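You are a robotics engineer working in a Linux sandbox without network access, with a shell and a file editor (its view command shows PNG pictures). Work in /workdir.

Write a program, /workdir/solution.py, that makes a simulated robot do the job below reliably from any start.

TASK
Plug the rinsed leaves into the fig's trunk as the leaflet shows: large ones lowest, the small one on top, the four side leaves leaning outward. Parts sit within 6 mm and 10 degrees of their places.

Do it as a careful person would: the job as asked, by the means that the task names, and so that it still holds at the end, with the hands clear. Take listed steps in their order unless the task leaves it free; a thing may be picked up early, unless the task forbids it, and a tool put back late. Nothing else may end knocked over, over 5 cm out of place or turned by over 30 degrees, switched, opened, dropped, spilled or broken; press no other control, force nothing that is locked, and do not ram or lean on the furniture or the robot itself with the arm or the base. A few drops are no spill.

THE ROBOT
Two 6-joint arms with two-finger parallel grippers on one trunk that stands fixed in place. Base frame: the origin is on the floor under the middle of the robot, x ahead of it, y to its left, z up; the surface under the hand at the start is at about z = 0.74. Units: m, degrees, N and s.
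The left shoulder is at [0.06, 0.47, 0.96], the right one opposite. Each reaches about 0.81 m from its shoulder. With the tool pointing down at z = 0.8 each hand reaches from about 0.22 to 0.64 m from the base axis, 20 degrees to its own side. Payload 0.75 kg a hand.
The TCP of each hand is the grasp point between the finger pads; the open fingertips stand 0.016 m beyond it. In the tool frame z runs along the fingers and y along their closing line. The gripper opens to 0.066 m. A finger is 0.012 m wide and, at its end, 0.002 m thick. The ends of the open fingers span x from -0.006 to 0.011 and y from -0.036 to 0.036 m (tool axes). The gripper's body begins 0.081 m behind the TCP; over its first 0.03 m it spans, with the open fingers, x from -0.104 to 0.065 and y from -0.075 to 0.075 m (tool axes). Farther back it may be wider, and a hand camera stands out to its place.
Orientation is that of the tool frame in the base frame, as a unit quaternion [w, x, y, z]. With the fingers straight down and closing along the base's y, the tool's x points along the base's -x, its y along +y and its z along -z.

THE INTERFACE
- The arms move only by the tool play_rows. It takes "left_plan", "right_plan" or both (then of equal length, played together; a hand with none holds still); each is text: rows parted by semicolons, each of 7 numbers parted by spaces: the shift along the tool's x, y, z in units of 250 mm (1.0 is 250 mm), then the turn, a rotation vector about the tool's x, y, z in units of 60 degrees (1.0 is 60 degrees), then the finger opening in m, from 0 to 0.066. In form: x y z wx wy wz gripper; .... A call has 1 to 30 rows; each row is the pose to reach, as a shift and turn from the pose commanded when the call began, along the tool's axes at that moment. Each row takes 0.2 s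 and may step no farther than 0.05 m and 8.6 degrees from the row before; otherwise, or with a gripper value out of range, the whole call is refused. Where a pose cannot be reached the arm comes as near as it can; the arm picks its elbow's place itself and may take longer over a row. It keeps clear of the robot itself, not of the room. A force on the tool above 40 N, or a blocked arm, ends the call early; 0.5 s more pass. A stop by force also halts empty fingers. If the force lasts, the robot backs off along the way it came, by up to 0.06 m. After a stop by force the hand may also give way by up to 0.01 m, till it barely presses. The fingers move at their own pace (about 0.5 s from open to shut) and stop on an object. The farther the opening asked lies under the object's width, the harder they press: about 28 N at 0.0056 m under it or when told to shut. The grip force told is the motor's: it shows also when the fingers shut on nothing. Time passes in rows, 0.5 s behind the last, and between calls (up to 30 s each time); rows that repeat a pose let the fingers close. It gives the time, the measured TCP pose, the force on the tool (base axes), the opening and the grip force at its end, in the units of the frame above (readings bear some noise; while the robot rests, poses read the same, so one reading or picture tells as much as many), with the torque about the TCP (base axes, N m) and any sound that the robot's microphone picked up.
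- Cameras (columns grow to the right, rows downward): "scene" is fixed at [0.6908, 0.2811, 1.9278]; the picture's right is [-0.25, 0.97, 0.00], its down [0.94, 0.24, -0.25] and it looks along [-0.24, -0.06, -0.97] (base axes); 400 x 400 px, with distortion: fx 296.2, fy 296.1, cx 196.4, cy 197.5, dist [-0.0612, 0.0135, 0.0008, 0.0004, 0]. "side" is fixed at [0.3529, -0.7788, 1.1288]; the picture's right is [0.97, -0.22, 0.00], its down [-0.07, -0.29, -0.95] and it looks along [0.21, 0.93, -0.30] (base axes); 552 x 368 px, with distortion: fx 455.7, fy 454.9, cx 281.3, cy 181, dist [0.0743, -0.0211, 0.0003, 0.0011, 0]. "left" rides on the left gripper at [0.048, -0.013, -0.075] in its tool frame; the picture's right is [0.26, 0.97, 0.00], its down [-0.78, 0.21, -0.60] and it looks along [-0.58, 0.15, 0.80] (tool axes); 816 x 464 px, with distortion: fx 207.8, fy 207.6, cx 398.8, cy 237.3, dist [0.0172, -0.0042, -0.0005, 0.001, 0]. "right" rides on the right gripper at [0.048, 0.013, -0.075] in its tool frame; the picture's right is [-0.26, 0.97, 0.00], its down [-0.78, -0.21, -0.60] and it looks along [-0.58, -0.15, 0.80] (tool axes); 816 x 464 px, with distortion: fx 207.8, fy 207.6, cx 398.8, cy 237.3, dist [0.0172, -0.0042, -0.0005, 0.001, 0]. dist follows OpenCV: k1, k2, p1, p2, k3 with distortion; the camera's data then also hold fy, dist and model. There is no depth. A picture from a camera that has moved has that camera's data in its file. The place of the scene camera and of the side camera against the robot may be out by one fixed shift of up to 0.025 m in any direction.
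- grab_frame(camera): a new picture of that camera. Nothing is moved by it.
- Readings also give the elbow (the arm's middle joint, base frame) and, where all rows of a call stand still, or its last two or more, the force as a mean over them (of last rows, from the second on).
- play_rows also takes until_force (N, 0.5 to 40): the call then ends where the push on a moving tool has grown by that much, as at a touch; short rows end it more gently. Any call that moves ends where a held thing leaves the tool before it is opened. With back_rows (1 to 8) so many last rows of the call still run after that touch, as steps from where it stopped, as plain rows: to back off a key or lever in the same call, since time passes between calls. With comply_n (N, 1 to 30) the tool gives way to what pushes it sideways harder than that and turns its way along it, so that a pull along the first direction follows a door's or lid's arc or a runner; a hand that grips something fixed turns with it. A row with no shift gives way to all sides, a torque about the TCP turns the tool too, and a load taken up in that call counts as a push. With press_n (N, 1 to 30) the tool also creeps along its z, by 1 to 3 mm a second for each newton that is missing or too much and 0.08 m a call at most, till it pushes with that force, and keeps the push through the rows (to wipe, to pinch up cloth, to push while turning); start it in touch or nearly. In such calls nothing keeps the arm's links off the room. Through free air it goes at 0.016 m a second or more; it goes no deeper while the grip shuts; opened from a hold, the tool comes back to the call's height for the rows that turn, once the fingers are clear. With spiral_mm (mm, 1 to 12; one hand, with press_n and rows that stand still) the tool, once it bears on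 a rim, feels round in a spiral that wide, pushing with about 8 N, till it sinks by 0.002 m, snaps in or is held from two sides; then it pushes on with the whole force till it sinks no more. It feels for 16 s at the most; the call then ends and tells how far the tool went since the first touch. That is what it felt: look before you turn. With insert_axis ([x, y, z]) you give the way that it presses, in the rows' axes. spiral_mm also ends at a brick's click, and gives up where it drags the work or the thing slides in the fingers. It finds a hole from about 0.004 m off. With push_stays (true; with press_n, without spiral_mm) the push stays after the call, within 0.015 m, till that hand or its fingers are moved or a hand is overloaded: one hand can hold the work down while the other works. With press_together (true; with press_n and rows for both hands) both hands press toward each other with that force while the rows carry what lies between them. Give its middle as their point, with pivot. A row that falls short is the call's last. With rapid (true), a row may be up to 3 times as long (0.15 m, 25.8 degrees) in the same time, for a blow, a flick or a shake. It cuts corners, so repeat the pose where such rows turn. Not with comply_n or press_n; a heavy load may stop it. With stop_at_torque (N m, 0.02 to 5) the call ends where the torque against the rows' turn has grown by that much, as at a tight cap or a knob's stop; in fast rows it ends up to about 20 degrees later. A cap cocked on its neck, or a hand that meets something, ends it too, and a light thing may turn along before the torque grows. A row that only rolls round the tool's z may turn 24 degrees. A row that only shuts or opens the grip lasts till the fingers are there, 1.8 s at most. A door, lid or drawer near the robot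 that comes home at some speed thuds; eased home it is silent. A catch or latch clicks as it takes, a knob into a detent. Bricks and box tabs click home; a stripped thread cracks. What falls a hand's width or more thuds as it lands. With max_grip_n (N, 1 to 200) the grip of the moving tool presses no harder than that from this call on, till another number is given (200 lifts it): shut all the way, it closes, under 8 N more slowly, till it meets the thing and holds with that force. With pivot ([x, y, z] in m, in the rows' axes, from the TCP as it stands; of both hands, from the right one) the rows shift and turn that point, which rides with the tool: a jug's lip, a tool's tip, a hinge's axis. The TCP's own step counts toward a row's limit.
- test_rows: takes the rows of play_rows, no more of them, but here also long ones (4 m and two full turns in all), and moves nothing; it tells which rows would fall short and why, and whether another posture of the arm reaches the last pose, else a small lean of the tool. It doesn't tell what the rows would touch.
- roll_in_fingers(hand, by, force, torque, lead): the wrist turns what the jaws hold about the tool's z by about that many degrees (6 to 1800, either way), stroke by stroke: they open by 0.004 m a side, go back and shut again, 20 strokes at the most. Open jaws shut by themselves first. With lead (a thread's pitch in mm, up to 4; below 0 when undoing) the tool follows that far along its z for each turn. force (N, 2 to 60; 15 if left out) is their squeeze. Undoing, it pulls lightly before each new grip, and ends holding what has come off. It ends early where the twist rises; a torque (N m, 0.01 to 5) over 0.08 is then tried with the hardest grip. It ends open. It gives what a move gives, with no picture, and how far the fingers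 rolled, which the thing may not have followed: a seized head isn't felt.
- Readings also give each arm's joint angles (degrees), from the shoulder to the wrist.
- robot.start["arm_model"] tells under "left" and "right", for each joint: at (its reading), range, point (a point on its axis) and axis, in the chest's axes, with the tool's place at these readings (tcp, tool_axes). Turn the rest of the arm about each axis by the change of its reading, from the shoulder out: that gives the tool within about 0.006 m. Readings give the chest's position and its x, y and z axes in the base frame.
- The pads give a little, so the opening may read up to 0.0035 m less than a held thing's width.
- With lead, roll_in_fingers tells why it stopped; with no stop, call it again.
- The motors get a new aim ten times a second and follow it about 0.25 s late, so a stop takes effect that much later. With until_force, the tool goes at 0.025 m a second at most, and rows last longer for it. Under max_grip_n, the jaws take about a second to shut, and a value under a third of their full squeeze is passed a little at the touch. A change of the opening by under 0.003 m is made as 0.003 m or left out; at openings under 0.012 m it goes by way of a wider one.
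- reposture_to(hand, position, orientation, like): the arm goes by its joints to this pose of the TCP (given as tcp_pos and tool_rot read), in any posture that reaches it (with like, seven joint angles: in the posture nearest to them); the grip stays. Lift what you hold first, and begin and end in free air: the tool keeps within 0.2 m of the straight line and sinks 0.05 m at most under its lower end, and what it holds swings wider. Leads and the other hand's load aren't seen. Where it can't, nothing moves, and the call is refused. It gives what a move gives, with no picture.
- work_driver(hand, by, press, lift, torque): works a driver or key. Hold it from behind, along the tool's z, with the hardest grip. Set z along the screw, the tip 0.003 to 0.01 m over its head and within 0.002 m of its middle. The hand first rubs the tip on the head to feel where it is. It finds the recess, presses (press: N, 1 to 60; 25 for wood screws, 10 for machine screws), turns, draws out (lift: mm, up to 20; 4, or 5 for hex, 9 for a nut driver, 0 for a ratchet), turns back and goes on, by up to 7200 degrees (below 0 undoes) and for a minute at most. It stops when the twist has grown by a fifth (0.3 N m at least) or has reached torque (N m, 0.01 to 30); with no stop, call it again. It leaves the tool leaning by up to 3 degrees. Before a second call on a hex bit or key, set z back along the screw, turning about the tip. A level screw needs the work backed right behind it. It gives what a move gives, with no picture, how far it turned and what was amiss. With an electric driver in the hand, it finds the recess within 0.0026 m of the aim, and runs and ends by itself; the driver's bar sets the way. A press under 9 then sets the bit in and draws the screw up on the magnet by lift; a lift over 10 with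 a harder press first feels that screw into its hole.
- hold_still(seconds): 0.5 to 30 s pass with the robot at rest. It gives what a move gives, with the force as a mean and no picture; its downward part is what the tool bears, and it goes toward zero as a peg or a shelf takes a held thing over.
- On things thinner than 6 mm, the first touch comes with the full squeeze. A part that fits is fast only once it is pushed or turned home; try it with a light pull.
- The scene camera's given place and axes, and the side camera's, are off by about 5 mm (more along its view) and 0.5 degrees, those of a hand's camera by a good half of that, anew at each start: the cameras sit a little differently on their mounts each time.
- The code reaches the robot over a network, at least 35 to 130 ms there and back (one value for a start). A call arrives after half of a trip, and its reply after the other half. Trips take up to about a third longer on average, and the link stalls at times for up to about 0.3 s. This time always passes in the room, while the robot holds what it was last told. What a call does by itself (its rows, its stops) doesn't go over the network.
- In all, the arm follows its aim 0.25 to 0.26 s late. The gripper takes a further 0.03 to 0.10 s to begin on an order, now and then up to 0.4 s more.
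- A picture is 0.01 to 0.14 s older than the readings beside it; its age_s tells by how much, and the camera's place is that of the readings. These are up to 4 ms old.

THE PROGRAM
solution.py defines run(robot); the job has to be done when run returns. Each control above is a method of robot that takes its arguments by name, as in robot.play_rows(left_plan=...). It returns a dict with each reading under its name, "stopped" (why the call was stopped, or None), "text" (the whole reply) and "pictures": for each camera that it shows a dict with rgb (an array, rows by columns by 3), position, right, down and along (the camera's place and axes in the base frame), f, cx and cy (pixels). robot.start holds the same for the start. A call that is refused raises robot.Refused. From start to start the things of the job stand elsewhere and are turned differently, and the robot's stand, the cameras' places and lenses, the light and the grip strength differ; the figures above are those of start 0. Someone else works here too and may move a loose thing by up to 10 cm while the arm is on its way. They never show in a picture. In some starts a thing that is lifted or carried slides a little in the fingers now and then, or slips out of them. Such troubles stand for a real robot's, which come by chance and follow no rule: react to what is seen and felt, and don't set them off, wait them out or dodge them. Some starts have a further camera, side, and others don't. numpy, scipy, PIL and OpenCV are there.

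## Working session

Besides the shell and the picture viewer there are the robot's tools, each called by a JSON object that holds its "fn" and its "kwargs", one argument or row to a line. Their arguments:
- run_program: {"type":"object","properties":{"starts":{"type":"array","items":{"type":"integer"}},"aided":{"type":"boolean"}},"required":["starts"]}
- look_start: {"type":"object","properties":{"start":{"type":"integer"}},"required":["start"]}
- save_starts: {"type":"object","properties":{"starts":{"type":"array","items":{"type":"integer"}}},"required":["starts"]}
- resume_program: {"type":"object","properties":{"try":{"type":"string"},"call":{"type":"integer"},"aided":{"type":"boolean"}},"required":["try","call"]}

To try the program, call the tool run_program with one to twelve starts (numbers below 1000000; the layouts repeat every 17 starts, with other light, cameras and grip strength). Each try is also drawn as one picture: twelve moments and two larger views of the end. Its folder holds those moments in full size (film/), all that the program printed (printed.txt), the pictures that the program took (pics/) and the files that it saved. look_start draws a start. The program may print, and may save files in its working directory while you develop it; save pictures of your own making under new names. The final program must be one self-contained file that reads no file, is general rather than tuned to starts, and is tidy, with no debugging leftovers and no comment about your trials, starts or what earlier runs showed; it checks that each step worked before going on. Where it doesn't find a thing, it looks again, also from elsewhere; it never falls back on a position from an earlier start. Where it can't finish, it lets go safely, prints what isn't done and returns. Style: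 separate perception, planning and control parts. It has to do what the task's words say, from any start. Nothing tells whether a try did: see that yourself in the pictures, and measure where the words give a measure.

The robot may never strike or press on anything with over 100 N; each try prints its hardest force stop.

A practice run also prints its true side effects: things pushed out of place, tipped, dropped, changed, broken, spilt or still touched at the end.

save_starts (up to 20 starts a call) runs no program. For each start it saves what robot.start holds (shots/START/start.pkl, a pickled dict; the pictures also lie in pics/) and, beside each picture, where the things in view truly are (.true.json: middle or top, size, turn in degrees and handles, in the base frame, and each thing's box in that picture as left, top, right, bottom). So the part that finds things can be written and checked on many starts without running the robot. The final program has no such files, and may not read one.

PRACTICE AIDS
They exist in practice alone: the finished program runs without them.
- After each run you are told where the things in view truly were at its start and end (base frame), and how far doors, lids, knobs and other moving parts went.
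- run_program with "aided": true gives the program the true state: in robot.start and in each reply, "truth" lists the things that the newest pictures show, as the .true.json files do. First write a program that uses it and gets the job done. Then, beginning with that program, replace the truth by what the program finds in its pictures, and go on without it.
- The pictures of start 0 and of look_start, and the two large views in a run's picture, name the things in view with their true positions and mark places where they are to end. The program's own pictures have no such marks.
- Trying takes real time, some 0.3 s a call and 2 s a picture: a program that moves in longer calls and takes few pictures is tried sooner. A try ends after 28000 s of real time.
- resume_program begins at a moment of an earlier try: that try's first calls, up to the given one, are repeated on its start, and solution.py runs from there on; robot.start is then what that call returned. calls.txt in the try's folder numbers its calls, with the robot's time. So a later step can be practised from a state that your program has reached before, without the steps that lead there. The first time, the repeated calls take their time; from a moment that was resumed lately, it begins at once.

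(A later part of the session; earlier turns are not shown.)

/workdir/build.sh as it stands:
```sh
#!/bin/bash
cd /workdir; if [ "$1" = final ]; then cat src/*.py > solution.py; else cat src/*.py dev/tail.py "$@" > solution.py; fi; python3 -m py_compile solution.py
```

```bash
cd /workdir; cat src/c_vision.py src/d_world.py
```

```text
# ==================================================================== perception: fitting a shape to a picture

class Picture:
    """A camera's picture, with the edges in it sorted by their direction and by the colour on their inner side."""

    TURNS = 12

    def __init__(self, data):
        self.image = data["rgb"].astype(np.float32)
        self.size = np.array(self.image.shape[1::-1])
        self.focal, self.centre = np.array([data["f"], data.get("fy", data["f"])]), np.array([data["cx"], data["cy"]])
        self.distortion = data.get("dist", np.zeros(5))
        u, _, v = np.linalg.svd(np.c_[data["right"], data["down"], data["along"]])
        self.pose = pose(data["position"], u @ v)
        self.maps = {}

    def pixels(self, points):
        depth = np.maximum(points[..., 2], MM)
        x, y = points[..., 0] / depth, points[..., 1] / depth
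        r = np.minimum(x * x + y * y, 5.5)
        k1, k2, p1, p2, k3 = self.distortion
        gain = 1 + r * (k1 + r * (k2 + r * k3))
        return np.stack([x * gain + 2 * p1 * x * y + p2 * (r + 2 * x * x),
                         y * gain + 2 * p2 * x * y + p1 * (r + 2 * y * y)], -1) * self.focal + self.centre

    def colours(self, pixels):
        pixels = pixels.astype(np.float32)
        return cv2.remap(self.image, pixels[..., 0], pixels[..., 1], cv2.INTER_LINEAR, borderMode=cv2.BORDER_REPLICATE)

    @staticmethod
    def greenness(colour):
        red, green, blue = np.moveaxis(colour, -1, 0)
        return (green - red + 0.25 * (green - blue)) / (green + red + 20)

    @staticmethod
    def likeness(tone, inner, outer):
        """How well the colours on both sides of an edge suit the outline of a part with this tone, from 0 to 1."""
        if tone in (SHOOT, BLADE):
            green = Picture.greenness(inner)
            lead = green - Picture.greenness(outer)
            plain = np.minimum(green - 0.01, lead + 0.03 if tone == BLADE else 1)
            value = np.maximum(plain, np.minimum(green + 0.035, lead - 0.015)) / 0.06
        elif tone == BLACK:
            value = np.minimum((outer - inner).mean(-1) / 6, (140 - inner.mean(-1)) / 50)
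        elif tone == CLAY:
            red, beside = ((c[..., 0] - c[..., 1]) / (c[..., 0] + c[..., 1] + 10) for c in (inner, outer))
            value = np.maximum(red - 0.14, np.minimum(red - 0.1, red - beside + 0.02)) / 0.08
        else:
            value = (inner[..., 0] - inner[..., 2]) / (inner[..., 0] + inner[..., 2] + 10) / 0.08
        return np.clip(value, 0, 1)

    def contours(self):
        """The edge pixels, the directions of their normals, and the colours behind and before them."""
        smooth = cv2.GaussianBlur(self.image, (0, 0), 0.7)
        red, green, blue = np.moveaxis(np.log(smooth + 25), -1, 0)
        layers = np.stack([(red + green + blue) / 3, 1.8 * (red - green), (red + green) / 2 - blue], -1)
        dx, dy = (cv2.Sobel(layers, cv2.CV_32F, *order) for order in ((1, 0), (0, 1)))
        strongest = np.argmax(dx * dx + dy * dy, -1)[..., None]
        dx, dy = (np.take_along_axis(d, strongest, -1)[..., 0] for d in (dx, dy))
        rows, columns = np.nonzero(cv2.Canny(np.int16(1000 * dx), np.int16(1000 * dy), 200, 350, L2gradient=True))
        normals = unit(np.c_[dx[rows, columns], dy[rows, columns]])
        pixels, normals = np.tile(np.c_[columns, rows], (2, 1)), np.r_[normals, -normals]
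        inner, outer = (smooth[tuple(np.clip(np.rint(pixels + side * normals), 0, self.size - 1).astype(int).T[::-1])]
                        for side in (-1.8, 1.8))
        return pixels, bearing(normals.T), inner, outer

    def distances(self, tone):
        """For each direction, a map of the distance to the next such edge of a part with this tone."""
        if tone not in self.maps:
            pixels, angles, inner, outer = self.contours
            suited = self.likeness(tone, inner, outer) > 0.5
            layers = np.ones((self.TURNS, *self.size[::-1]), np.uint8)
            for turn, layer in enumerate(layers):
                chosen = suited & (np.abs(wrap(angles - turn * 2 * np.pi / self.TURNS)) < 27 * DEG)
                layer[pixels[chosen, 1], pixels[chosen, 0]] = 0
                layer[:] = 2 * np.minimum(cv2.distanceTransform(layer, cv2.DIST_L2, 3), 127)
            layers[:, [0, -1]] = layers[:, :, [0, -1]] = 255
            self.maps[tone] = layers
        return self.maps[tone]

    def misses(self, pixels, normals, tones):
        """For sets of outline pixels, the distance from each one to the next edge that suits it."""
        column, row = np.moveaxis(np.clip(np.rint(pixels), 0, self.size - 1).astype(int), -1, 0)
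        turn = np.rint(bearing(normals.T) * self.TURNS / (2 * np.pi)).astype(int) % self.TURNS
        result = np.zeros(row.shape)
        for tone in set(tones):
            chosen = tones == tone
            result[..., chosen] = self.distances(tone)[turn[chosen], row[..., chosen], column[..., chosen]] / 2
        return result

    def snap(self, pixels, normals, tones, reach):
        """Seeks an edge along each normal. Returns how far out it lies, and how sure it is from 0 to 1."""
        steps = np.arange(-reach - 2.5, reach + 2.6, 0.5)
        line, tangents = pixels[:, None] + normals[:, None] * steps[:, None], normals[:, None, ::-1] * [1, -1]
        profile = sum(self.colours(line + tangents * side) for side in (-1.2, 0, 1.2)) / 3
        change, inner, outer, steps = profile[:, 5:-3] - profile[:, 3:-5], profile[:, :-8], profile[:, 8:], steps[4:-4]
        height = np.sqrt(change.mean(-1) ** 2 + 4 * change.var(-1))
        strength = height / ((inner + outer).mean(-1) / 2 + 25)
        for tone in set(tones):
            strength[tones == tone] *= self.likeness(tone, inner[tones == tone], outer[tones == tone])
        before, peak, after = height[:, :-2], height[:, 1:-1], height[:, 2:]
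        strength = strength[:, 1:-1] * (peak >= before) * (peak > after)
        offsets = steps[1:-1] + 0.25 * (before - after) / np.minimum(before - 2 * peak + after, -1e-6)
        best = np.arange(len(pixels)), np.argmax(strength / (strength + 0.12) / (1 + (steps[1:-1] / reach) ** 2), 1)
        return np.clip(offsets[best], -reach, reach), strength[best] ** 2 / (strength[best] ** 2 + 0.04 ** 2)


class Outline:
    """The samples of a shape's outline that a camera should see; T and the other shapes are in the camera's frame."""

    # For each tone: how far the model may be off, and how much a sample counts in the search.
    SLACK = np.array([0, 0.2, 1.2, 0.35, 0.8, 0.5, 0.7]) * MM
    WEIGHT = np.array([0, 1.5, 1, 1, 0.7, 0.5, 0.3])

    def __init__(self, picture, T, shape, others=None, most=300):
        eye = inv(T)[:3, 3]
        points, stretch, one, two = np.moveaxis(shape.edges, 1, 0)
        tones, rays = shape.tones[shape.owners], unit(points - eye)
        facing = np.array([np.sum(rays * one, 1), np.sum(rays * two, 1)])
        crease = (facing.max(0) < -0.15) & (np.sum(one * two, 1) < 0.3) & np.isin(tones, (SHOOT, WOOD))
        seen = apply(T, points)
        pixels = picture.pixels(seen)
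        inside = np.all((pixels > 3) & (pixels < picture.size - 4), 1) & (seen[:, 2] > 15 * MM)
        kept = np.flatnonzero(((facing.prod(0) < 0) | crease) & inside & (tones != UNSEEN))
        spans = length(picture.pixels(apply(T, points[kept] + stretch[kept])) - pixels[kept])
        kept = kept[np.diff(np.floor(np.cumsum(np.r_[0, spans]) / 2.5)) > 0]

        outward = unit(np.cross(rays[kept], stretch[kept]))
        outward *= np.sign(np.sum(outward * (one + two)[kept], 1))[:, None]
        ranges = length(points[kept] - eye)
        beside = points[kept] + outward * (ranges * 1.5 / picture.focal[0])[:, None]
        hits = shape.hits(eye, beside)
        hits[np.arange(len(kept)), shape.owners[kept]] = np.inf
        behind = shape.tones
        if others:
            hits, behind = np.c_[hits, others.hits(np.zeros(3), apply(T, beside))], np.r_[behind, others.tones]
        free = ~np.any((hits < ranges[:, None] + MM) | (np.isfinite(hits) & (behind == tones[kept, None])), 1)
        self.count = free.sum()
        chosen = np.flatnonzero(free)[np.linspace(0, self.count - 1, min(most, self.count)).astype(int)]
        self.picture, self.points, self.tones = picture, points[kept[chosen]], tones[kept[chosen]]
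        self.tangents, self.outward = unit(stretch[kept[chosen]]), outward[chosen]
        self.slack = np.hypot(0.35, self.SLACK[self.tones] * picture.focal[0] / ranges[chosen])
        self.weights = self.WEIGHT[self.tones] / max(self.WEIGHT[self.tones].sum(), 1)

    def project(self, T):
        """The samples' pixels, their outward normals, and how the pixels move with a step of the shape."""
        pixels = self.picture.pixels(apply(T, self.points))
        slopes = np.stack([self.picture.pixels(apply(T, self.points + 1e-5 * e)) - pixels for e in np.eye(3)], -1) / 1e-5
        normals = unit(np.einsum("nij,nj->ni", slopes, self.tangents))[:, ::-1] * [1, -1]
        normals *= np.sign(np.einsum("ni,nij,nj->n", normals, slopes, self.outward))[:, None]
        return pixels, normals, np.concatenate([slopes, np.cross(self.points[:, None], slopes)], -1)

    def scores(self, seen, normals, scale):
        """How well sets of the samples, in the camera's frame, lie on edges; scale is the tolerance in pixels."""
        return 1 / (1 + (self.picture.misses(self.picture.pixels(seen), normals, self.tones) / scale) ** 2) @ self.weights

    def search(self, T, covariance):
        """The likeliest step from T, found by a population of guesses that is narrowed down."""
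        _, normals, slopes = self.project(T)
        root = np.linalg.cholesky(covariance)
        _, spread, axes = np.linalg.svd(slopes.reshape(-1, 6) @ root / np.sqrt(len(slopes)), full_matrices=False)
        guesses = np.r_[np.zeros((1, 6)), RANDOM.normal(size=(1500, 6))]
        for scale in np.geomspace(np.clip(spread[0] / 2, 3, 12), 2, 5):
            steps = guesses @ axes @ root.T
            turns = T[:3, :3] @ Rotation.from_rotvec(steps[:, 3:]).as_matrix()
            seen = self.points @ turns.transpose(0, 2, 1) + apply(T, steps[:, :3])[:, None]
            scores = self.scores(seen, normals, scale) - np.sum(guesses ** 2, 1) / 200
            elite = guesses[np.argsort(-scores)[:24]]
            sizes = np.minimum(0.6 * scale / spread, 0.7) * RANDOM.uniform(0.2, 1, (480, 1))
            guesses = np.r_[elite, np.repeat(elite, 20, 0) + RANDOM.normal(size=(480, 6)) * sizes]
        return steps[np.argmax(scores)]

    def refine(self, T, covariance, step):
        """Draws the outline onto the edges. Returns the step from T, its covariance and the share that fits."""
        prior = np.linalg.inv(covariance)
        for reach in (4, 3, 3, 2, 2, 2):
            pixels, normals, slopes = self.project(T @ nudge(step))
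            offsets, sure = self.picture.snap(pixels, normals, self.tones, reach)
            slopes, slack = np.einsum("ni,nij->nj", normals, slopes), np.maximum(self.slack, (reach - 1.5) / 2)
            weights = sure / (slack ** 2 * (1 + (offsets / (1.5 * slack)) ** 2) ** 2) / 4
            information = prior + slopes.T @ (slopes * weights[:, None])
            step = step + np.linalg.solve(information, slopes.T @ (weights * offsets) - prior @ step)
        return step, np.linalg.inv(information), self.weights @ ((sure > 0.4) & (np.abs(offsets) < 0.6 + self.slack))


# ==================================================================== perception: where everything is

def spread(shift, turn):
    """Six standard deviations, from millimetres and degrees."""
    return np.r_[np.broadcast_to(shift, 3) * MM, np.broadcast_to(turn, 3) * DEG]


class Body:
    """A thing or a frame, with its estimated pose on its parent; without a parent it is in the base frame."""

    def __init__(self, name, shape=None):
        self.name, self.shape = name, shape
        self.parent, self.local, self.slot = None, np.eye(4), None

    @property
    def pose(self):
        return self.parent.pose @ self.local if self.parent else self.local

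    def lineage(self):
        return [self] + (self.parent.lineage() if self.parent else [])

    def basis(self):
        return np.eye(6)

    def shift(self, step):
        self.local = self.local @ nudge(step)


class Linkage(Body):
    """The end of an arm; what is unknown about it are the errors of its joints' readings."""

    def __init__(self, name):
        super().__init__(name + " arm")
        self.chain, self.readings, self.errors = Chain(name), None, np.zeros(6)

    def basis(self):
        return self.chain.jacobian(self.readings + self.errors)

    def shift(self, step):
        self.errors = self.errors + step
        self.local = self.chain.tool(self.readings + self.errors)


class Hand(Body):
    """A gripper on its linkage. Postures are in terms of the joints' readings, poses are true ones."""

    def joints(self, T):
        q = self.parent.chain.joints(T @ inv(self.local))
        return None if q is None else q - self.parent.errors

    def links(self, q):
        """The hand's pose, the elbow and the wrist in a posture."""
        T, _, points = self.parent.chain.links(q + self.parent.errors)
        return T @ self.local, points[2], points[3]

    def ease(self, poses):
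        """1 if the arm passes through these poses with ease; under 0 if it cannot."""
        ease, last = 1, None
        for q in map(self.joints, poses):
            ease = min(ease, self.parent.chain.leeway(q) / (8 * DEG))
            if ease <= 0 or last is not None and np.abs(q - last).max() > 60 * DEG:
                return -1
            last = q
        return ease


class World:
    """The poses of all things, hands and cameras, kept in one Kalman filter and corrected by pictures."""

    FLOOR = np.diag(spread(0.12, 0.1) ** 2)
    JOINT_ERROR = np.array([0.6, 0.8, 0.8, 1.5, 1.5, 2.5]) * DEG

    def __init__(self):
        self.bodies, self.covariance = [], np.zeros((0, 0))
        self.cameras = {name: self.add(Body(name + " camera")) for name in ("scene", *HANDS)}
        self.hands = {name: self.add(Hand(name + " hand")) for name in HANDS}
        for name, hand in self.hands.items():
            linkage = self.add(Linkage(name))
            self.loosen(linkage, self.JOINT_ERROR)
            self.place(hand, linkage, np.eye(4), spread(2, 1.5))
        self.pot = self.add(Body("pot", pot_shape()))
        self.blocks, self.leaves = [], []
        for name, (half_length, holes) in BLOCKS.items():
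            self.blocks.append(self.add(Body(name, block_shape(half_length))))
            for size, hole in holes.items():
                leaf = self.add(Body(f"{size} leaf of the {name}", leaf_shape(size)))
                leaf.size, leaf.parent = size, self.blocks[-1]
                leaf.local = pose([0, hole * MM, BLOCK_TOP], rot(LEFT * 2 * DEG))
                self.leaves.append(leaf)
        self.leaves.sort(key=lambda leaf: list(SEATS).index(leaf.size))
        self.lost = {self.pot, *self.blocks}
        self.limit = np.inf  # how far ahead the hands may go; the leaflet stands beyond

    def add(self, body):
        body.slot = slice(len(self.covariance), len(self.covariance) + 6)
        self.bodies.append(body)
        self.covariance = np.pad(self.covariance, (0, 6))
        return body

    def loosen(self, body, deviations, frame=np.eye(4)):
        """Makes a body's estimate less certain; the deviations apply in a frame that is given in the body's own."""
        self.covariance[body.slot, body.slot] += adjoint(frame) @ np.diag(deviations ** 2) @ adjoint(frame).T

    def place(self, body, parent, local, deviations, frame=np.eye(4)):
        """Gives a body a fresh estimate on a parent."""
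        body.parent, body.local = parent, local
        self.covariance[body.slot] = self.covariance[:, body.slot] = 0
        self.loosen(body, deviations, frame)

    def note_arm(self, name, readings, opening):
        """Follows an arm's readings; its errors drift as its posture changes."""
        hand = self.hands[name]
        linkage = hand.parent
        if linkage.readings is not None:
            way = np.sqrt(min(length(readings - linkage.readings) / (90 * DEG), 1))
            self.loosen(linkage, self.JOINT_ERROR * 0.5 * way)
            self.loosen(hand, spread(2, 0.8) * way)
        linkage.readings, hand.shape = readings, hand_shape(round(opening, 4))
        linkage.shift(0)

    def riders(self, body):
        return [leaf for leaf in self.leaves if leaf.parent is body]

    def holder(self, leaf):
        return next((name for name, hand in self.hands.items() if leaf.parent is hand), None)

    def seat_of(self, leaf):
        return min(SEATS[leaf.size], key=lambda seat: gap(seat, inv(self.pot.pose) @ leaf.pose)[1])

    def is_seated(self, leaf):
        shift, turn = gap(self.seat_of(leaf), leaf.local)
        return leaf.parent is self.pot and shift < 3.5 * MM and turn < 8 * DEG

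    def lose(self, leaf):
        self.place(leaf, None, leaf.pose, spread(50, 30))
        self.lost.add(leaf)

    def things(self, without=()):
        return [b for b in self.bodies if b.shape and b not in without and not self.lost.intersection(b.lineage())]

    def scenery(self, frame, bodies):
        return Shape.union([body.shape.moved(inv(frame) @ body.pose) for body in bodies])

    def ensemble(self, name, body):
        """A body with the leaves that a camera takes as part of it. From near, the pot's leaves wobble too much."""
        return [body] + (self.riders(body) if body in self.blocks or name == "scene" else [])

    def relation(self, body, frame):
        """How the body's pose in a frame depends on the filter's state, and its covariance."""
        slopes = np.zeros((6, len(self.covariance)))
        for sign, links in ((1, body.lineage()), (-1, frame.lineage())):
            for link in links:
                slopes[:, link.slot] += sign * adjoint(inv(body.pose) @ link.pose) @ link.basis()
        return slopes, slopes @ self.covariance @ slopes.T + self.FLOOR

    def match(self, name, picture, body):
        """The step that lays the body's outline on the picture, its covariance and support; None if it is hidden."""
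        camera, parts = self.cameras[name], self.ensemble(name, body)
        shape, screens = self.scenery(body.pose, parts), self.scenery(camera.pose, self.things(parts))
        T, prior = inv(camera.pose) @ body.pose, self.relation(body, camera)[1]
        if (outline := Outline(picture, T, shape, screens, most=150)).count < 15:
            return None
        step = outline.search(T, prior)
        if (outline := Outline(picture, T @ nudge(step), shape, screens)).count < 15:
            return None
        return outline.refine(T, prior, step)

    def doubt(self, name, body):
        """Allows for a body having slid or been nudged, and for the camera's arm having given way."""
        if body in self.leaves:
            self.loosen(body, spread([0.5, 0.5, 5], 4) if body.parent is self.pot else spread(4, 10))
        elif not body.parent:
            self.loosen(body, spread([6, 6, 0.3], [0.3, 0.3, 4]))
        if name in HANDS:
            self.loosen(self.hands[name], spread(2, 1))

    def fit(self, name, picture, body, least):
        """Corrects the estimates by the body's outline. Returns whether it was there; None if it is hidden."""
        if not (match := self.match(name, picture, body)):
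            return None
        if match[2] < 0.85:
            covariance = self.covariance.copy()
            self.doubt(name, body)
            wider = self.match(name, picture, body)
            if wider and wider[2] > max(match[2] + 0.12, 0.6):
                match = wider
            else:
                self.covariance = covariance
        step, posterior, support = match
        slopes, prior = self.relation(body, self.cameras[name])
        if support < least or step @ np.linalg.solve(prior, step) > 40:
            return False
        gain = self.covariance @ slopes.T @ np.linalg.inv(prior)
        self.covariance = self.covariance - gain @ (prior - posterior) @ gain.T
        self.covariance = (self.covariance + self.covariance.T) / 2
        for other in self.bodies:
            other.shift(gain[other.slot] @ step)
        return True

    def stand(self, body, T, shift, turn, rest=np.eye(4)):
        """Gives a body a fresh estimate at rest on the table; the deviations are in millimetres and degrees."""
        rise, tilt = (4, 7) if body in self.leaves else (0.5, 0.3)
        self.place(body, None, upright([*T[:2, 3], TABLE], heading(T)) @ rest,
                   spread([shift, shift, rise], [tilt, tilt, turn]), inv(rest))

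    def seek(self, name, picture, body, centre, reach):
        """Searches the table about a centre for a body that may be turned any way. Returns whether it was found."""
        view, last = inv(self.cameras[name].pose), body.pose
        shape, centre = self.scenery(last, self.ensemble(name, body)), [*centre[:2], TABLE]
        pitch = 2 * length(apply(view, centre)) / picture.focal[0]
        grid = np.mgrid[-reach[0]:reach[0]:pitch, -reach[1]:reach[1]:pitch, 0:1].reshape(3, -1).T
        guesses, checked = [], []
        for rest in lying_poses(body.size) if body in self.leaves else [np.eye(4)]:
            for T in (upright(centre, yaw * DEG) for yaw in range(0, 360, 10)):
                if (outline := Outline(picture, view @ T @ rest, shape, most=60)).count >= 15:
                    seen = apply(view @ T @ rest, outline.points) + (grid @ view[:3, :3].T)[:, None]
                    scores = outline.scores(seen, outline.project(view @ T @ rest)[1], 2.5) - 0.1 * length(grid)
                    guesses += [(scores[k], pose(grid[k]) @ T, rest) for k in np.argsort(-scores)[:12]]
        for _, T, rest in sorted(guesses, key=lambda guess: -guess[0]):
            if len(checked) < 8 and not any(r is rest and np.less(gap(T, t), (25 * MM, 25 * DEG)).all() for _, t, r in checked):
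                self.stand(body, T, 12, 8, rest)
                checked.append(((self.match(name, picture, body) or [0])[-1], T, rest))
        if checked:
            _, T, rest = max(checked, key=lambda entry: entry[0])
            self.stand(body, T, 25, 10, rest)
            if self.fit(name, picture, body, 0.62 if body in self.leaves else 0.52):
                self.lost.discard(body)
                return True
        self.place(body, None, last, spread(50, 30))
        self.lost.add(body)
        return False

    def strays(self, name, picture):
        """The places on the table at which a picture shows green that no known thing explains, the greenest first."""
        view = self.cameras[name].pose
        points = np.mgrid[PLATE[0]:self.limit:5 * MM, -0.55:0.55:5 * MM, 0:1][..., 0].T + UP * (TABLE + 15 * MM)
        seen = apply(inv(view), points)
        pixels = picture.pixels(seen)
        green = np.all((pixels > 0) & (pixels < picture.size), -1) & (seen[..., 2] > 50 * MM)
        green &= picture.greenness(picture.colours(pixels)) > 0.015
        green[green] = np.isinf(self.scenery(view, self.things()).hits(np.zeros(3), seen[green]).min(1))
        density = cv2.GaussianBlur(green.astype(float), (0, 0), 3)
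        peaks = (density == cv2.dilate(density, np.ones((15, 15)))) & (density > 0.15)
        return list(points[peaks][np.argsort(-density[peaks])])
```

```bash
cd /workdir; cat src/e_plan.py
```

```text
# ==================================================================== planning

PAD = np.array([3.7, 0, 8]) * MM  # the point of the tool's frame at which the pads take a stem
NARROW, AJAR, WIDE = 16 * MM, 26 * MM, 58 * MM  # openings of the fingers


def other_hand(name):
    return HANDS[1 - HANDS.index(name)]


def grip(azimuth, pitch, height, roll=0):
    """The tool's pose in the frame of a leaf that it holds at this height; in degrees and millimetres."""
    axes = pointing(azimuth * DEG, pitch * DEG, roll * DEG)
    return pose(UP * height * MM - axes @ PAD, axes)


def backed(T, way):
    return T @ pose(-UP * way)


def raised(T, way):
    return pose(UP * way) @ T


def blade_of(size):
    cloud = leaf_shape(size).cloud
    return cloud[cloud[:, 2] > STEM + 2 * MM]


DRAWING_GRIPS = [(1 - abs(azimuth) / 300 - abs(pitch - 25) / 100, grip(azimuth, pitch, 14.5))
                 for azimuth in range(-60, 61, 10) for pitch in (20, 25, 32, 40)]
PEG_GRIPS = [grip(azimuth, -90, -12) for azimuth in range(0, 360, 90)]
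PLUGGING_GRIPS = [grip(azimuth, pitch, height) for azimuth in np.arange(90, 271, 7.5)
                  for pitch, height in ((0, 15), (8, 14), (16, 14), (45, 19))]
PICKING_GRIPS = {"stem": [grip(azimuth, pitch, 14.5, roll) for azimuth in range(0, 360, 15) for pitch in (0, 20, 40)
                          for roll in (0, 180)],
                 "peg": PEG_GRIPS + [grip(azimuth, pitch, -11, roll) for azimuth in range(0, 360, 90)
                                     for pitch in (-65, -40, -15, 0) for roll in (0, 180)]}
POT_GRIPS = [grip(azimuth, pitch, 167) for pitch in (30, 20, 40, 10, 0, 55, -10) for azimuth in range(0, 360, 90)]
POT_PUSHES = [backed(pose([-38 * MM, 0, height * MM], pointing(0, pitch * DEG, roll * DEG)), 16 * MM)
              for height in (32, 42) for pitch, roll in ((25, 0), (30, 0), (36, 0), (44, 0), (45, 180), (55, 180))]
STANDOFF = 70 * MM


@functools.cache
def surroundings(size):
    """The points of the plant around a socket, in the frame of its seat, when all other leaves so far are in."""
    seat, clouds = SEATS[size][0], [pot_shape().cloud]
    for earlier in ("large",) if size == "large" else ("large", "medium"):
        clouds += [apply(T, leaf_shape(earlier).cloud) for T in SEATS[earlier] if T is not seat]
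    return apply(inv(seat), np.vstack(clouds))


def finger_room(size, G):
    """The room that a grip leaves the fingers when they let go of a seated leaf and draw back."""
    shape, views = hand_shape(NARROW), [inv(backed(G, way * MM)) for way in (0, 10, 25)]
    return min(min(shape.distance(apply(T, surroundings(size))), shape.distance(apply(T, blade_of(size))) + 1.5 * MM)
               for T in views)


@functools.cache
def plugging_grips(size):
    """The grips that suit a socket of this size, each with its merit."""
    rooms = np.array([finger_room(size, G) for G in PLUGGING_GRIPS])
    return [(merit, G) for merit, G in zip(rooms / rooms.max(), PLUGGING_GRIPS) if merit > 0.55]


class Room:
    """The free space for one arm, with what it holds, among all else that is known."""

    LEVERS = np.array([0.8, 0.8, 0.6, 0.3, 0.35, 0.17])  # about how far the hand or its load swings per radian

    def __init__(self, world, name, opening=None, without=(), extra=()):
        self.hand, other = world.hands[name], world.hands[other_hand(name)]
        self.chain, self.limit = self.hand.parent.chain, world.limit
        loads = [leaf for leaf in world.riders(self.hand) if leaf not in without]
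        self.shapes = [self.hand.shape if opening is None else hand_shape(opening)]
        self.shapes += [leaf.shape.moved(leaf.local) for leaf in loads]
        self.hull = np.vstack([shape.cloud[ConvexHull(shape.cloud).vertices] for shape in self.shapes])
        clouds = [apply(body.pose, body.shape.cloud) for body in world.things([self.hand, *loads, *without])]
        if other not in without:
            clouds += [corners(point, 25 * MM) for point in np.linspace(*other.links(other.parent.readings)[1:], 8)]
        self.cloud = np.vstack([np.zeros((1, 3)), *clouds, *extra])

    def clearance(self, q):
        """The least distance from the hand, its load and the forearm to anything else."""
        T, elbow, wrist = self.hand.links(q)
        x, y, z = apply(T, self.hull).T
        body = min(np.maximum(x - PLATE[0], z - PLATE[1]).min(), min(np.hypot(x, y).min(), length(wrist[:2]) - 35 * MM) - MAST)
        cloud, offsets, forearm = apply(inv(T), self.cloud), self.cloud[::3] - elbow, wrist - elbow
        beside = offsets - np.clip(offsets @ forearm / (forearm @ forearm), 0, 1)[:, None] * forearm
        return min(z.min() - TABLE, self.limit - x.max(), body, length(beside).min() - 35 * MM,
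                   *(shape.distance(cloud) for shape in self.shapes))

    def least(self, poses):
        return min(self.clearance(self.hand.joints(T)) for T in poses)

    def route(self, start, goal):
        """Postures that lead from start to goal by straight moves of the joints; None if none are found."""
        ends = [(q, self.clearance(q)) for q in (start, goal)]

        def way(a, b):
            return np.abs(a - b) @ self.LEVERS

        def free(a, b):
            share = 0
            while share < 1:
                q = a + (b - a) * share
                spare = self.clearance(q) - min(22 * MM, *(room - 3 * MM + 0.04 * way(q, end) for end, room in ends))
                if spare < 0:
                    return False
                share += (spare + 12 * MM) / max(way(a, b), MM)
            return True

        if free(start, goal):
            return [goal]
        trees = [[start]], [[goal]]
        for width in np.linspace(8, 45, 250) * DEG:
            near = start + (goal - start) * np.clip(RANDOM.uniform(-0.3, 1.3), 0, 1)
            via = near + width * (RANDOM.normal(size=6) * [0.6, 0.5, 0.5, 1, 1, 1] + [-0.2, -0.7, 0, 0, 0, 0])
            if self.chain.leeway(via) < 0 or self.clearance(via) < 22 * MM:
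                continue
            links = [next((path for path in sorted(tree, key=lambda p: len(p) + way(p[-1], via))[:3]
                           if free(via, path[-1])), None) for tree in trees]
            if all(links):
                return links[0][1:] + [via] + links[1][::-1]
            for tree, link in zip(trees, links):
                tree += [link + [via]] if link else []
        return None


def best_of(options, rough, fine, most=40):
    """The option with the highest fine merit, and that merit; the cheap rough merit must be an upper bound of it."""
    best = -np.inf, None
    for bound, option in sorted(((rough(option), option) for option in options), key=lambda pair: -pair[0])[:most]:
        if bound <= max(best[0], 0):
            break
        best = max(best, (min(bound, fine(option)), option), key=lambda pair: pair[0])
    return best


def effort(world, name, T):
    """How far the joints of an arm are from the pose T; about 1 for a very long way."""
    hand = world.hands[name]
    q = hand.joints(T)
    return 1 if q is None else np.abs(q - hand.parent.readings) @ Room.LEVERS / 3


def rest_pose(name):
    side = 1 if name == "left" else -1
    return pose([0.27, 0.22 * side, 1.08], pointing(-90 * DEG * side, 10 * DEG))


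def plugging_poses(T):
    """The hand's poses from afar, over the socket, and with the leaf seated."""
    return [backed(raised(T, PEG + 14 * MM), STANDOFF), raised(T, PEG + 5 * MM), T]


def plan_plugging(world, leaf, seats, pot, grips=None, away=None):
    """The merit of the best way to plug a leaf in, with its seat and grip; it ignores collisions if away is None."""
    hand = world.hands[leaf.hand]
    options = [(merit, seat, G) for seat in seats for merit, G in grips or plugging_grips(leaf.size)]
    if away is None:
        return max((min(merit, hand.ease([pot @ seat @ G])) for merit, seat, G in options), default=-1), None
    room = Room(world, leaf.hand, NARROW, [world.pot, *world.hands.values(), *world.riders(world.pot), leaf, *away])
    return best_of(options, lambda o: min(o[0], hand.ease(plugging_poses(pot @ o[1] @ o[2]))),
                   lambda o: room.least(plugging_poses(pot @ o[1] @ o[2])) / (15 * MM))


def free_seats(world, size):
    return [seat for seat in SEATS[size] if all(gap(seat, leaf.local)[0] > 15 * MM for leaf in world.riders(world.pot))]


def plan_seats(world, leaves, pot, thorough=True):
    """Shares the free seats out among leaves of one size. Returns the least merit and a seat for each leaf."""
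    seats = free_seats(world, leaves[0].size)
    gone = world.leaves[:world.leaves.index(leaves[0])]
    merits = [[plan_plugging(world, leaf, [seat], pot, away=gone + leaves[:k] if thorough else None)[0] for seat in seats]
              for k, leaf in enumerate(leaves)]
    merit, order = max((min(row[k] for row, k in zip(merits, order)), order)
                       for order in itertools.permutations(range(len(seats)), len(leaves)))
    return merit, [seats[k] for k in order]


def workability(world, leaves, pot, thorough=True):
    """The least merit of plugging these leaves in, with the pot at this pose."""
    return min(plan_seats(world, list(group), pot, thorough)[0] for _, group in itertools.groupby(leaves, lambda l: l.size))


def pot_way_is_free(world, start, goal):
    others = [body for body in world.things([world.pot, *world.hands.values()]) if world.pot not in body.lineage()]
    cloud = np.vstack([apply(body.pose, body.shape.cloud[::4]) for body in others])[:, :2]
    gaps = [length(cloud - point).min() - POT_RADIUS for point in np.linspace(start[:2, 3], goal[:2, 3], 8)]
    return min(gaps) > min(15 * MM, gaps[0] - MM) and gaps[-1] > 15 * MM


def plan_workplace(world, leaves, home):
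    """A pose for the pot at which both arms reach their sockets; preferably little turned from its home."""
    def rough(T):
        cost = length(T[:2, 3] - home[:2, 3]) + 0.4 * (abs(wrap(heading(T) - heading(home))) > 25 * DEG)
        return (1 - cost) * workability(world, leaves, T, False)

    def fine(T):
        drawings = [plan_drawing(world, leaf, [], T)[0] for leaf in leaves[:2] if leaf.parent in world.blocks]
        return min(workability(world, leaves, T), plan_pot_grip(world, T)[0], *drawings)

    places = [upright([x, y, TABLE], heading(home) + turn * DEG) for x, y, turn in
              zip(*RANDOM.uniform([0.42, -0.13], [0.58, 0.08], (500, 2)).T, RANDOM.choice([-45, -22, -11, 0, 11, 22, 45], 500))]
    places = [T for T in places if pot_way_is_free(world, world.pot.pose, T)]
    return best_of(places, rough, fine)


def plan_escort(world, grips, frames, opening):
    """A free hand and one of the grips, to go along with the pot through these frames."""
    pot, hands = world.pot, world.hands
    crown = apply(pot.pose, pot.shape.cloud[pot.shape.cloud[:, 2] > 82 * MM])
    crown = crown[crown[:, 2] < TABLE + 150 * MM]
    rooms = {name: (Room(world, name, opening, [pot, *hands.values()], [crown]),
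                    Room(world, name, opening, [pot, *hands.values(), *world.riders(pot)]))
             for name in HANDS if not world.riders(hands[name])}

    def poses(G):
        return [backed(frames[0] @ G, STANDOFF), *(T @ G for T in frames), backed(frames[-1] @ G, STANDOFF)]

    return best_of(itertools.product(rooms, grips), lambda o: hands[o[0]].ease(poses(o[1])),
                   lambda o: min(rooms[o[0]][0].least(poses(o[1])[:2]), rooms[o[0]][1].least(poses(o[1]))) / (10 * MM))


def plan_pot_grip(world, goal):
    """A hand and its grip on the top socket, to carry the pot to the goal."""
    return plan_escort(world, POT_GRIPS, [between(world.pot.pose, goal, share) for share in np.linspace(0, 1, 5)], AJAR)


def plan_push(world, way):
    """A hand and its pose against the pot's wall, to push the pot by this way."""
    frames = [upright(world.pot.pose[:3, 3] + way * share, bearing(way)) for share in np.linspace(0, 1, 4)]
    merit, option = plan_escort(world, POT_PUSHES, frames, WIDE)
    return merit, option and (option[0], frames[0] @ option[1])


def plan_drawing(world, leaf, wanted, pot):
    """The grip to draw a leaf out of its block; the wanted grips are preferred."""
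    hand, T = world.hands[leaf.hand], leaf.pose
    room = Room(world, leaf.hand, NARROW, [leaf, world.pot, *world.hands.values()],
                [apply(T, blade_of(leaf.size)), apply(pot, world.pot.shape.cloud)])
    return best_of([(1.5 + merit, G) for merit, G in wanted] + DRAWING_GRIPS,
                   lambda o: o[0] * hand.ease([T @ o[1], backed(T @ o[1], STANDOFF), raised(T @ o[1], 40 * MM)]),
                   lambda o: o[0] * min(room.least([backed(T @ o[1], way) for way in (0, 30 * MM, STANDOFF)]) / (4 * MM), 1))


def plan_picking(world, leaf):
    """A hand and its grip for a fallen leaf: the stem for the hand that will plug it in, else the peg."""
    T, hands = leaf.pose, world.hands
    rooms = {name: Room(world, name, NARROW + 4 * MM, [leaf, *hands.values()], [apply(T, blade_of(leaf.size))]) for name in HANDS}
    options = [(name, G) for name in HANDS for G in PICKING_GRIPS["stem" if name == leaf.hand else "peg"]]

    def poses(G):
        return [backed(T @ G, STANDOFF), backed(T @ G, 30 * MM), T @ G, raised(T @ G, 50 * MM)]

    return best_of(options, lambda o: hands[o[0]].ease(poses(o[1])) * (1 - 0.5 * abs((T @ o[1])[2, 1])),
                   lambda o: rooms[o[0]].least(poses(o[1])[:3]) / (6 * MM), len(options))


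def plan_laying(world, leaf):
    """A pose of the hand in which its leaf lies on a free part of the table, or hangs as low over it as can be."""
    name = world.holder(leaf)
    room, rests = Room(world, name), lying_poses(leaf.size)
    options = [upright([x, y, TABLE + rise], yaw) @ rests[k % len(rests)] @ inv(leaf.local) for k, (x, y, rise, yaw)
               in enumerate(RANDOM.uniform([0.25, -0.3, 4 * MM, -np.pi], [0.4, 0.3, 40 * MM, np.pi], (1500, 4)))]
    return best_of(options, lambda T: room.hand.ease([T, raised(T, STANDOFF)]) * (1 + 10 * (TABLE - (T @ leaf.local)[2, 3])),
                   lambda T: room.least([T, raised(T, STANDOFF)]) / (3 * MM), 500)


def sharing(leaf, grips):
    """Those of the grips that leave room for the hand that holds the leaf."""
    holder, taker = hand_shape(NARROW), hand_shape(NARROW + 4 * MM)
    return [G for G in grips if all(holder.distance(apply(leaf.local @ backed(G, way), taker.cloud)) > 2 * MM
                                    for way in (0, 30 * MM))]


def plan_meeting(world, leaf, giver, grips):
    """A pose of a leaf, over free table, at which the other hand can take it; with the best of its grips."""
    taker, held = other_hand(giver), inv(leaf.local)
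    rooms = [Room(world, giver, without=[world.hands[taker]]), Room(world, taker, AJAR, [leaf, world.hands[giver]])]

    def poses(option):
        T, G = option
        return [[T @ held, backed(T @ held, STANDOFF)], [T @ G, backed(T @ G, STANDOFF)]]

    def rough(option):
        mine, yours = poses(option)
        if (ease := world.hands[giver].ease(mine)) < 0.5 or (ease := min(ease, world.hands[taker].ease(yours))) < 0.5:
            return 0
        return ease - 0.5 * (effort(world, giver, mine[0]) + effort(world, taker, yours[0])) - (option[0][2, 3] - 0.9)

    places = RANDOM.uniform([0.27, -0.08, 0.9], [0.36, 0.08, 1.1], (4000, 3))
    turns = Rotation.random(len(places), RANDOM).as_matrix()
    options = [(pose(p, R), G) for p, R, G in zip(places, turns, itertools.cycle(grips))]
    return best_of(options, rough, lambda o: min(room.least(p) for room, p in zip(rooms, poses(o))) / (35 * MM), 150)


def plan_view(world, name, points, nearest, pitches=(10, 70), across=np.zeros(3)):
    """A pose of the hand from which its camera sees these points, if wanted across another line of sight."""
    hand, camera, centre = world.hands[name], world.cameras[name], points.mean(0)
    room = Room(world, name, WIDE)
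    screens = world.scenery(np.eye(4), world.things([hand]))
    options = []
    for azimuth, pitch, roll, far in RANDOM.uniform([-180, pitches[0], -100, 0], [180, pitches[1], 100, 1], (1200, 4)):
        axes = pointing(azimuth * DEG, pitch * DEG, roll * DEG)
        sight = axes @ unit([-0.2, 0, 1])
        merit = 1 - 0.2 * far - 0.7 * abs(sight @ across)
        options.append((merit, pose(centre - sight * (nearest + 0.07 * far) - axes @ camera.local[:3, 3], axes)))

    def fine(option):
        if room.least([option[1]]) < 23 * MM:
            return 0
        eye = apply(option[1], camera.local[:3, 3])
        return option[0] * np.mean(screens.hits(eye, points).min(1) > length(points - eye) - 10 * MM)

    merit, option = best_of(options, lambda o: o[0] * hand.ease([o[1]]) - 0.3 * effort(world, name, o[1]), fine, 150)
    return option[1] if merit > 0 else None
```

```bash
cd /workdir; cat src/f_arm.py dev/tail.py; cat dev/lg.sh dev/ed.py dev/show.py; ./build.sh
```

```text
# ==================================================================== control: the arms

def tool_pose(reply, name):
    w, x, y, z = reply[name + "_tool_rot"]
    return pose(reply[name + "_tcp_pos"], Rotation.from_quat([x, y, z, w]).as_matrix())


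class Arm:
    """Drives one arm along joint paths, aiming past each joint's goal by as much as weight and friction hold it back."""

    FRICTION = np.array([0.11, 0.74, 0.38, 0.15, 0.18, 0.2]) * DEG
    SAG = np.array([0, 2.2, 1.65, 4.6, 1.5, 0]) * DEG  # per metre of lever
    JITTER = np.array([0.1, 0.16, 0.17, 0.22, 0.19, 0.25]) * DEG

    def __init__(self, robot, name, world, arms):
        self.robot, self.name, self.world, self.arms = robot, name, world, arms
        self.hand, self.chain = world.hands[name], Chain(name)
        self.read(robot.start)
        self.aim, self.asked = self.q, self.opening
        self.leads = np.array([-self.FRICTION, self.FRICTION])

    def read(self, reply):
        self.q, self.opening = np.delete(reply[self.name + "_joint angles"], 2) * DEG, reply[self.name + "_width"]
        self.sharpen(tool_pose(reply, self.name), 0.04 * DEG)

    def sharpen(self, T, doubt):
        """Corrects the joints' readings, which are off by about doubt, by a reading of the tool's pose."""
        weight = 1 / spread(0.1, 0.06)
        J, rest = self.chain.jacobian(self.q) * weight[:, None], step_of(inv(self.chain.tool(self.q)) @ T)
        self.q = self.q + np.linalg.solve(J.T @ J + np.eye(6) / doubt ** 2, J.T @ (rest * weight))
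        self.world.note_arm(self.name, self.q, self.opening)

    def call(self, control, **arguments):
        """Calls one of the robot's controls, and reads both arms from its reply."""
        try:
            reply = getattr(self.robot, control)(**arguments)
        except self.robot.Refused as refusal:
            raise Trouble(f"the {self.name} arm refused a move: {refusal}") from None
        for arm in self.arms.values():
            arm.read(reply)
        return reply

    def play(self, aims, opening=None):
        """Plays one row for each aim of the joints."""
        self.asked = self.asked if opening is None else opening
        for first in range(0, len(aims), 30):
            batch, start = aims[first:first + 30], inv(self.chain.tool(self.aim))
            steps = [step_of(start @ self.chain.tool(q)) / spread(250, 60) for q in batch]
            rows = ";".join(" ".join(f"{value:.6f}" for value in (*step, self.asked)) for step in steps)
            reply = self.call("play_rows", **{self.name + "_plan": rows})
            self.aim = batch[-1]
            if reply["stopped"] or "short" in reply["text"]:
                self.aim = self.q
                raise Trouble(f"the {self.name} arm was stopped: {reply['stopped'] or 'it fell short'}")

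    def reposture(self, T):
        q = self.chain.joints(T)
        x, y, z, w = Rotation.from_matrix(T[:3, :3]).as_quat().tolist()
        self.call("reposture_to", hand=self.name, position=T[:3, 3].tolist(), orientation=[w, x, y, z],
                  like=np.insert(q / DEG, 2, 0).tolist())
        self.aim = q

    def sag(self, q):
        T, axes, points = self.chain.links(q)
        return self.SAG * np.cross(axes, backed(T, 0.1)[:3, 3] - points)[:, 2]

    def follow(self, path, pace, opening=None, free=True):
        """Moves through postures by at most pace a row. A move through free air refines the friction estimates."""
        start, last, way, aims = self.q, self.q, np.zeros(6), [self.aim]
        for q in path:
            way = np.where(np.abs(q - last) > 0.03 * DEG, np.sign(q - last), way)
            lead = self.leads.mean(0) + way * (self.leads[1] - self.leads[0]) / 2
            first, goal = last + lead + self.sag(last), q + lead + self.sag(q)
            aims += self.rows(aims[-1], first, 30 * MM) + self.rows(first, goal, pace)
            last = q
        self.play(aims[1:] + aims[-1:] * 2, opening)
        if free:
            lag = np.clip(last - self.q, -0.6 * DEG, 0.6 * DEG) * (way != 0)
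            self.leads += lag * np.where([way < 0, way > 0], 0.25, 0.15)

    def rows(self, start, goal, pace):
        """Aims from start to goal, so many that no row is longer than pace or turns by much."""
        samples = [self.chain.tool(q) for q in np.linspace(start, goal, 6)]
        shift, turn = 5 * np.max([gap(A, B) for A, B in zip(samples, samples[1:])], 0)
        count = int(np.ceil(max(shift / pace, turn / min(7.5 * DEG, pace / MM * 0.3 * DEG + DEG)) - 1e-3))
        return list(np.linspace(start, goal, count + 1)[1:])

    def posture(self, T):
        if self.chain.leeway(q := self.hand.joints(T)) < -4 * DEG:
            raise Trouble(f"the {self.name} arm cannot reach that far")
        return q

    def glide(self, T, pace=10 * MM, opening=None, free=True):
        """Moves the hand along a straight line."""
        start = self.hand.pose
        poses = [between(start, T, share) for share in np.linspace(0, 1, int(gap(start, T)[0] / (25 * MM)) + 2)[1:]]
        path = [self.posture(T) for T in poses]
        if np.abs(np.diff([self.q, *path], axis=0)).max() > 60 * DEG:
            raise Trouble(f"the {self.name} wrist would have to turn over")
        self.follow(path, pace, opening, free)

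    def settle(self, T, point, tolerance, tries=8):
        """Trims a point of the hand, and its axes, with as few joints as will do. Returns whether it had to."""
        for attempt in range(tries):
            now = self.hand.pose
            turn = np.kron(np.eye(2), now[:3, :3]) @ adjoint(pose(-point)) / tolerance[:, None]
            error = turn @ step_of(inv(now) @ T)
            if length(error) < 1:
                return attempt > 0
            J, options = turn @ self.chain.jacobian(self.q), []
            for moving in np.array(list(itertools.product((0, 1), repeat=6))[1:]):
                change = np.linalg.solve((J * moving).T @ (J * moving) + np.eye(6) / (8 * DEG) ** 2, (J * moving).T @ error)
                rest = length(error - J @ change)
                options.append((max(rest, 0.8), rest ** 2 + np.sum((J * moving * self.JITTER) ** 2), tuple(change)))
            self.follow([self.q + min(options)[2]], 10 * MM)
        return True

    def dipped(self, q, point, way):
        """The posture q after the shoulder alone has lowered a point of the hand by this way."""
        arm = apply(self.hand.links(q)[0], point) - self.chain.shoulder
        return q + np.eye(6)[1] * way / (arm @ rot(UP * self.chain.sign * q[0]) @ AHEAD)

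    def holds(self):
        return self.asked == 0 and 2.5 * MM < self.opening < 14 * MM

    def grip(self, opening):
        self.play([self.aim] * 4, opening)



# ---- development logging
import pickle,time,traceback,re
np.set_printoptions(precision=2,suppress=True,linewidth=220)
U6=np.repeat([1e3,1/DEG],3); LOG=[]; MOVES=[]; ST={'n':0,'calls':0,'t':0}
class Spy:
    def __init__(s,r): s.r=r; s.start=r.start; s.Refused=r.Refused
    def __getattr__(s,k):
        def f(**a):
            rep=getattr(s.r,k)(**a); ST['calls']+=1; ST['t']=rep.get('t',ST['t']); ST['rep']=rep
            if rep.get('stopped') or 'short' in rep['text']: print('   !!',ST['calls'],rep['stopped'],'|',rep['text'][:500].replace('\n',' '))
            return rep
        return f
def _wrap(cls,name,pre=None,post=None):
    f=getattr(cls,name)
    def g(s,*a,**k):
        c=pre(s,*a,**k) if pre else None; r=f(s,*a,**k)
        if post: post(s,c,r,*a,**k)
        return r
    setattr(cls,name,g)
def _pic(s,c,r,name):
    if name in HANDS:
        cam=inv(s.arms[name].chain.tool(s.arms[name].q))@r.pose; dd=step_of(inv(ST.setdefault('m'+name,cam))@cam)*U6
        pass
    ST['n']+=1; d=dict(ST['rep']['pictures'][name]); d['rgb']=cv2.imencode('.png',d['rgb'])[1]
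    LOG.append(dict(n=ST['n'],name=name,pic=d,truth=ST['rep'].get('truth'),call=ST['calls'],q={h:a.q for h,a in s.arms.items()},fits=[],state=_state(s.world)))
def _state(W): return dict(P=W.covariance.copy(),lost=[b.name for b in W.lost],b=[(b.parent.name if b.parent else None,b.local.copy(),getattr(b,'errors',None),getattr(b,'readings',None),getattr(b,'hand',None)) for b in W.bodies],open={h:a.opening for h,a in ST['W'].arms.items()})
_wrap(Worker,'picture',post=_pic)
def _ref(s,c,r,T,cov,st): ST['ref']=ST.get('ref',[])+[(s.count,r[2],r[0],float(r[0]@np.linalg.solve(cov,r[0])),s.project(T@nudge(r[0]))[0],np.sqrt(np.diag(r[1])))]
_wrap(Outline,'refine',post=_ref)
def _fit(s,c,r,name,pic,b,least):
    fs=ST.get('ref'); f=fs and fs[0]; w=bool(fs) and len(fs)>1 and fs[1][1]>max(f[1]+.12,.6); f=fs[1] if w else f
    e=LOG[-1]; e['fits'].append((b.name,r,f,inv(s.cameras[name].pose)@b.pose)); e['after']=_state(s)
    print('   #%d %s sees %s: %s'%(ST['n'],name[0],b.name[:11],r)+(' n%d s%.2f%s m%.0f %s'%(f[0],f[1],' WIDE(%.2f)'%fs[0][1] if w else '',f[3],np.round(f[2]*U6,1)) if f else ''))
_wrap(World,'fit',pre=lambda *a:ST.pop('ref',None),post=_fit)
def _nm(x): return x.name if isinstance(x,Body) else x if isinstance(x,str) else ''
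for _n in 'set_up survey shift_pot draw hand_over line_up enter push_home inspect search take let_go travel view rest withdraw plant recover pick_up put_pot_back leave'.split():
    if hasattr(Worker,_n): _wrap(Worker,_n,pre=lambda s,*a,_n=_n,**k:print('%s[c%d t%.0f r%.0f cpu%.0f] %s %s'%(' ' if _n in('take','let_go','travel','rest','view','withdraw') else '',ST['calls'],ST['t'],time.time()-ST['t0'],time.process_time(),_n,' '.join(filter(None,map(_nm,a)))),flush=True))
def _fol(s,c,r,path,*a,**k): MOVES.append((s.name,c,path,s.q,s.aim,k.get('free',a[2] if len(a)>2 else True)))
_wrap(Arm,'follow',pre=lambda s,*a,**k:s.q,post=_fol)
def _err(s,T): return np.round(np.r_[(s.hand.pose[:3,3]-T[:3,3])*1e3,gap(s.hand.pose,T)[1]/DEG],1)
_wrap(Arm,'glide',post=lambda s,c,r,T,*a,**k:print('    glide',s.name[0],_err(s,T),'F',np.round(ST['rep'][s.name+'_ft_force'])))
_wrap(Arm,'settle',pre=lambda s,T,*a,**k:(ST['calls'],_err(s,T)),post=lambda s,c,r,T,*a,**k:ST['calls']>c[0] and print('    settle',c[1],'x%d'%(ST['calls']-c[0]),_err(s,T)))
_wrap(Arm,'grip',post=lambda s,c,r,o:print('    grip',s.name[0],o,'->',s.opening))
def _watch(s,c,r,names,*bs,**k):
    W=s.world
    for b in bs:
        if b in W.leaves:
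            if W.pot in bs:
                seat=min(SEATS[b.size],key=lambda T:gap(W.pot.pose@T,b.pose)[1]); print('    in seat',np.round(step_of(inv(W.pot.pose@seat)@b.pose)*U6,1),'tip',np.round(apply(inv(W.pot.pose@seat)@b.pose,-UP*PEG)*1e3,1),'pot tilt %.1f'%(np.arccos(min(1,W.pot.pose[2,2]))/DEG))
            elif b.parent in W.hands.values():
                G=inv(b.local); print('    held az %.0f pitch %.0f roll %.0f pad'%(bearing(G[:3,2])/DEG,-np.arcsin(G[2,2])/DEG,np.arcsin(G[2,1])/DEG),np.round(apply(G,PAD)*1e3,1))
_wrap(Worker,'watch',post=_watch)
def _restore(w,path,n):
    e=[e for e in pickle.load(open(path,'rb'))['log'] if e['n']==n][0]; S=e['after']; W=w.world; by={b.name:b for b in W.bodies}
    W.covariance=S['P']; W.lost={by[k] for k in S['lost']}
    for b,(p,l,er,rd,h) in zip(W.bodies,S['b']):
        b.parent,b.local=by.get(p),l
        if er is not None: b.errors,b.readings=er,rd
        if h: b.hand=h
    for a in w.arms.values(): a.read(w.robot.start)
import builtins
_OUT=open('trace.txt','w'); _SUM=[]
def print(*a,**k):
    t=' '.join(map(str,a)); _OUT.write(t+'\n'); _OUT.flush()
    if not t.startswith((' ','[')): builtins.print(('#%d '%ST['n'])+t[:600])
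def run(robot):
    ST['t0']=time.time(); w=ST['W']=Worker(Spy(robot))
    try: (globals().get('trial') or Worker.work)(w)
    except Trouble as e: print('TROUBLE',e,[f.name for f in traceback.extract_tb(e.__traceback__) if f.name!='g'])
    except Exception: traceback.print_exc(file=__import__('sys').stdout)
    print('undone',[l.name for l in w.undone()],'back',w.pot_is_back(),'END calls',ST['calls'],'pics',ST['n'],'t',ST['t'],'real',round(time.time()-ST['t0']),'cpu',round(time.process_time()))
    pickle.dump(dict(log=LOG,moves=MOVES),open('log.pkl','wb'))
#!/bin/bash
# lg.sh RUN START FROM-PATTERN [lines]
f=runs/$(printf %03d $1)_start$2/trace.txt
awk -v p="$3" '$0~p{f=1} f' $f | sed 's/ sd\[.*//; s/  */ /g; s/\[ /[/g; s/ sees / /; s/-0\. /0 /g; s/\b0\. /0 /g; s/\. / /g; s/True/T/; s/False/F/' | cut -c1-120 | head -${4:-60}
import os; os.chdir('/workdir')
def sub(p,a,b):
    s=open(p).read(); assert a in s,(p,a); open(p,'w').write(s.replace(a,b))
def cut(p,a,b,new):
    s=open(p).read(); i=s.index(a); j=s.index(b,i) if b else len(s); open(p,'w').write(s[:i]+new+s[j:])
A,B,C,D,E,F,G=['src/'+n for n in sorted(os.listdir('src')) if n.endswith('.py')][:7]
"""show.py RUN n[,n..] [scale] [half]: overlay of the logged fits"""
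exec(open('/workdir/dev/off.py').read())
def load(run):
    r,_,s=str(run).partition(':'); return pickle.load(open(glob.glob('/workdir/runs/%03d_start%s/log.pkl'%(int(r),s or '*'))[0],'rb'))
def pic_of(e): d=dict(e['pic']); d['rgb']=cv2.imdecode(d['rgb'],1); return Picture(d)
def world_at(e,key='state'):
    W=World(); S=e[key]; by={b.name:b for b in W.bodies}; W.covariance=S['P'].copy(); W.lost={by[k] for k in S['lost']}
    for b,(p,l,er,rd,h) in zip(W.bodies,S['b']):
        b.parent,b.local=by.get(p),l
        if er is not None: b.errors,b.readings=er,rd
        if h: b.hand=h
    for h in HANDS: W.hands[h].shape=hand_shape(round(S['open'][h],4))
    return W,by
if __name__=='__main__' and sys.argv[0].endswith('show.py'):
    L={e['n']:e for e in load(sys.argv[1])['log']}; s=float(sys.argv[3]) if len(sys.argv)>3 else 1.5; hw=int(sys.argv[4]) if len(sys.argv)>4 else 150; ims=[]
    for n in map(int,sys.argv[2].split(',')):
        e=L[n]; p=pic_of(e); sets=[(f[4],(255,0,255) if r else (255,255,0)) for _,r,f,_ in e['fits'] if f]
        if e['name']=='scene': crop=None
        else: crop=(405-hw,max(0,130-hw),405+hw,max(0,130-hw)+int(hw*1.7))
        im=draw(p,sets,None,s,.8) if crop is None else draw(p,sets,None,s,.8)[int(crop[1]*s):int(crop[3]*s),int(crop[0]*s):int(crop[2]*s)]
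        cv2.putText(im,f"{n} {e['name']}",(3,14),0,.5,(0,255,255),1); ims.append(im)
    mont(ims,max(1,1400//max(i.shape[1] for i in ims)),'/workdir/tmp/a.png')
```

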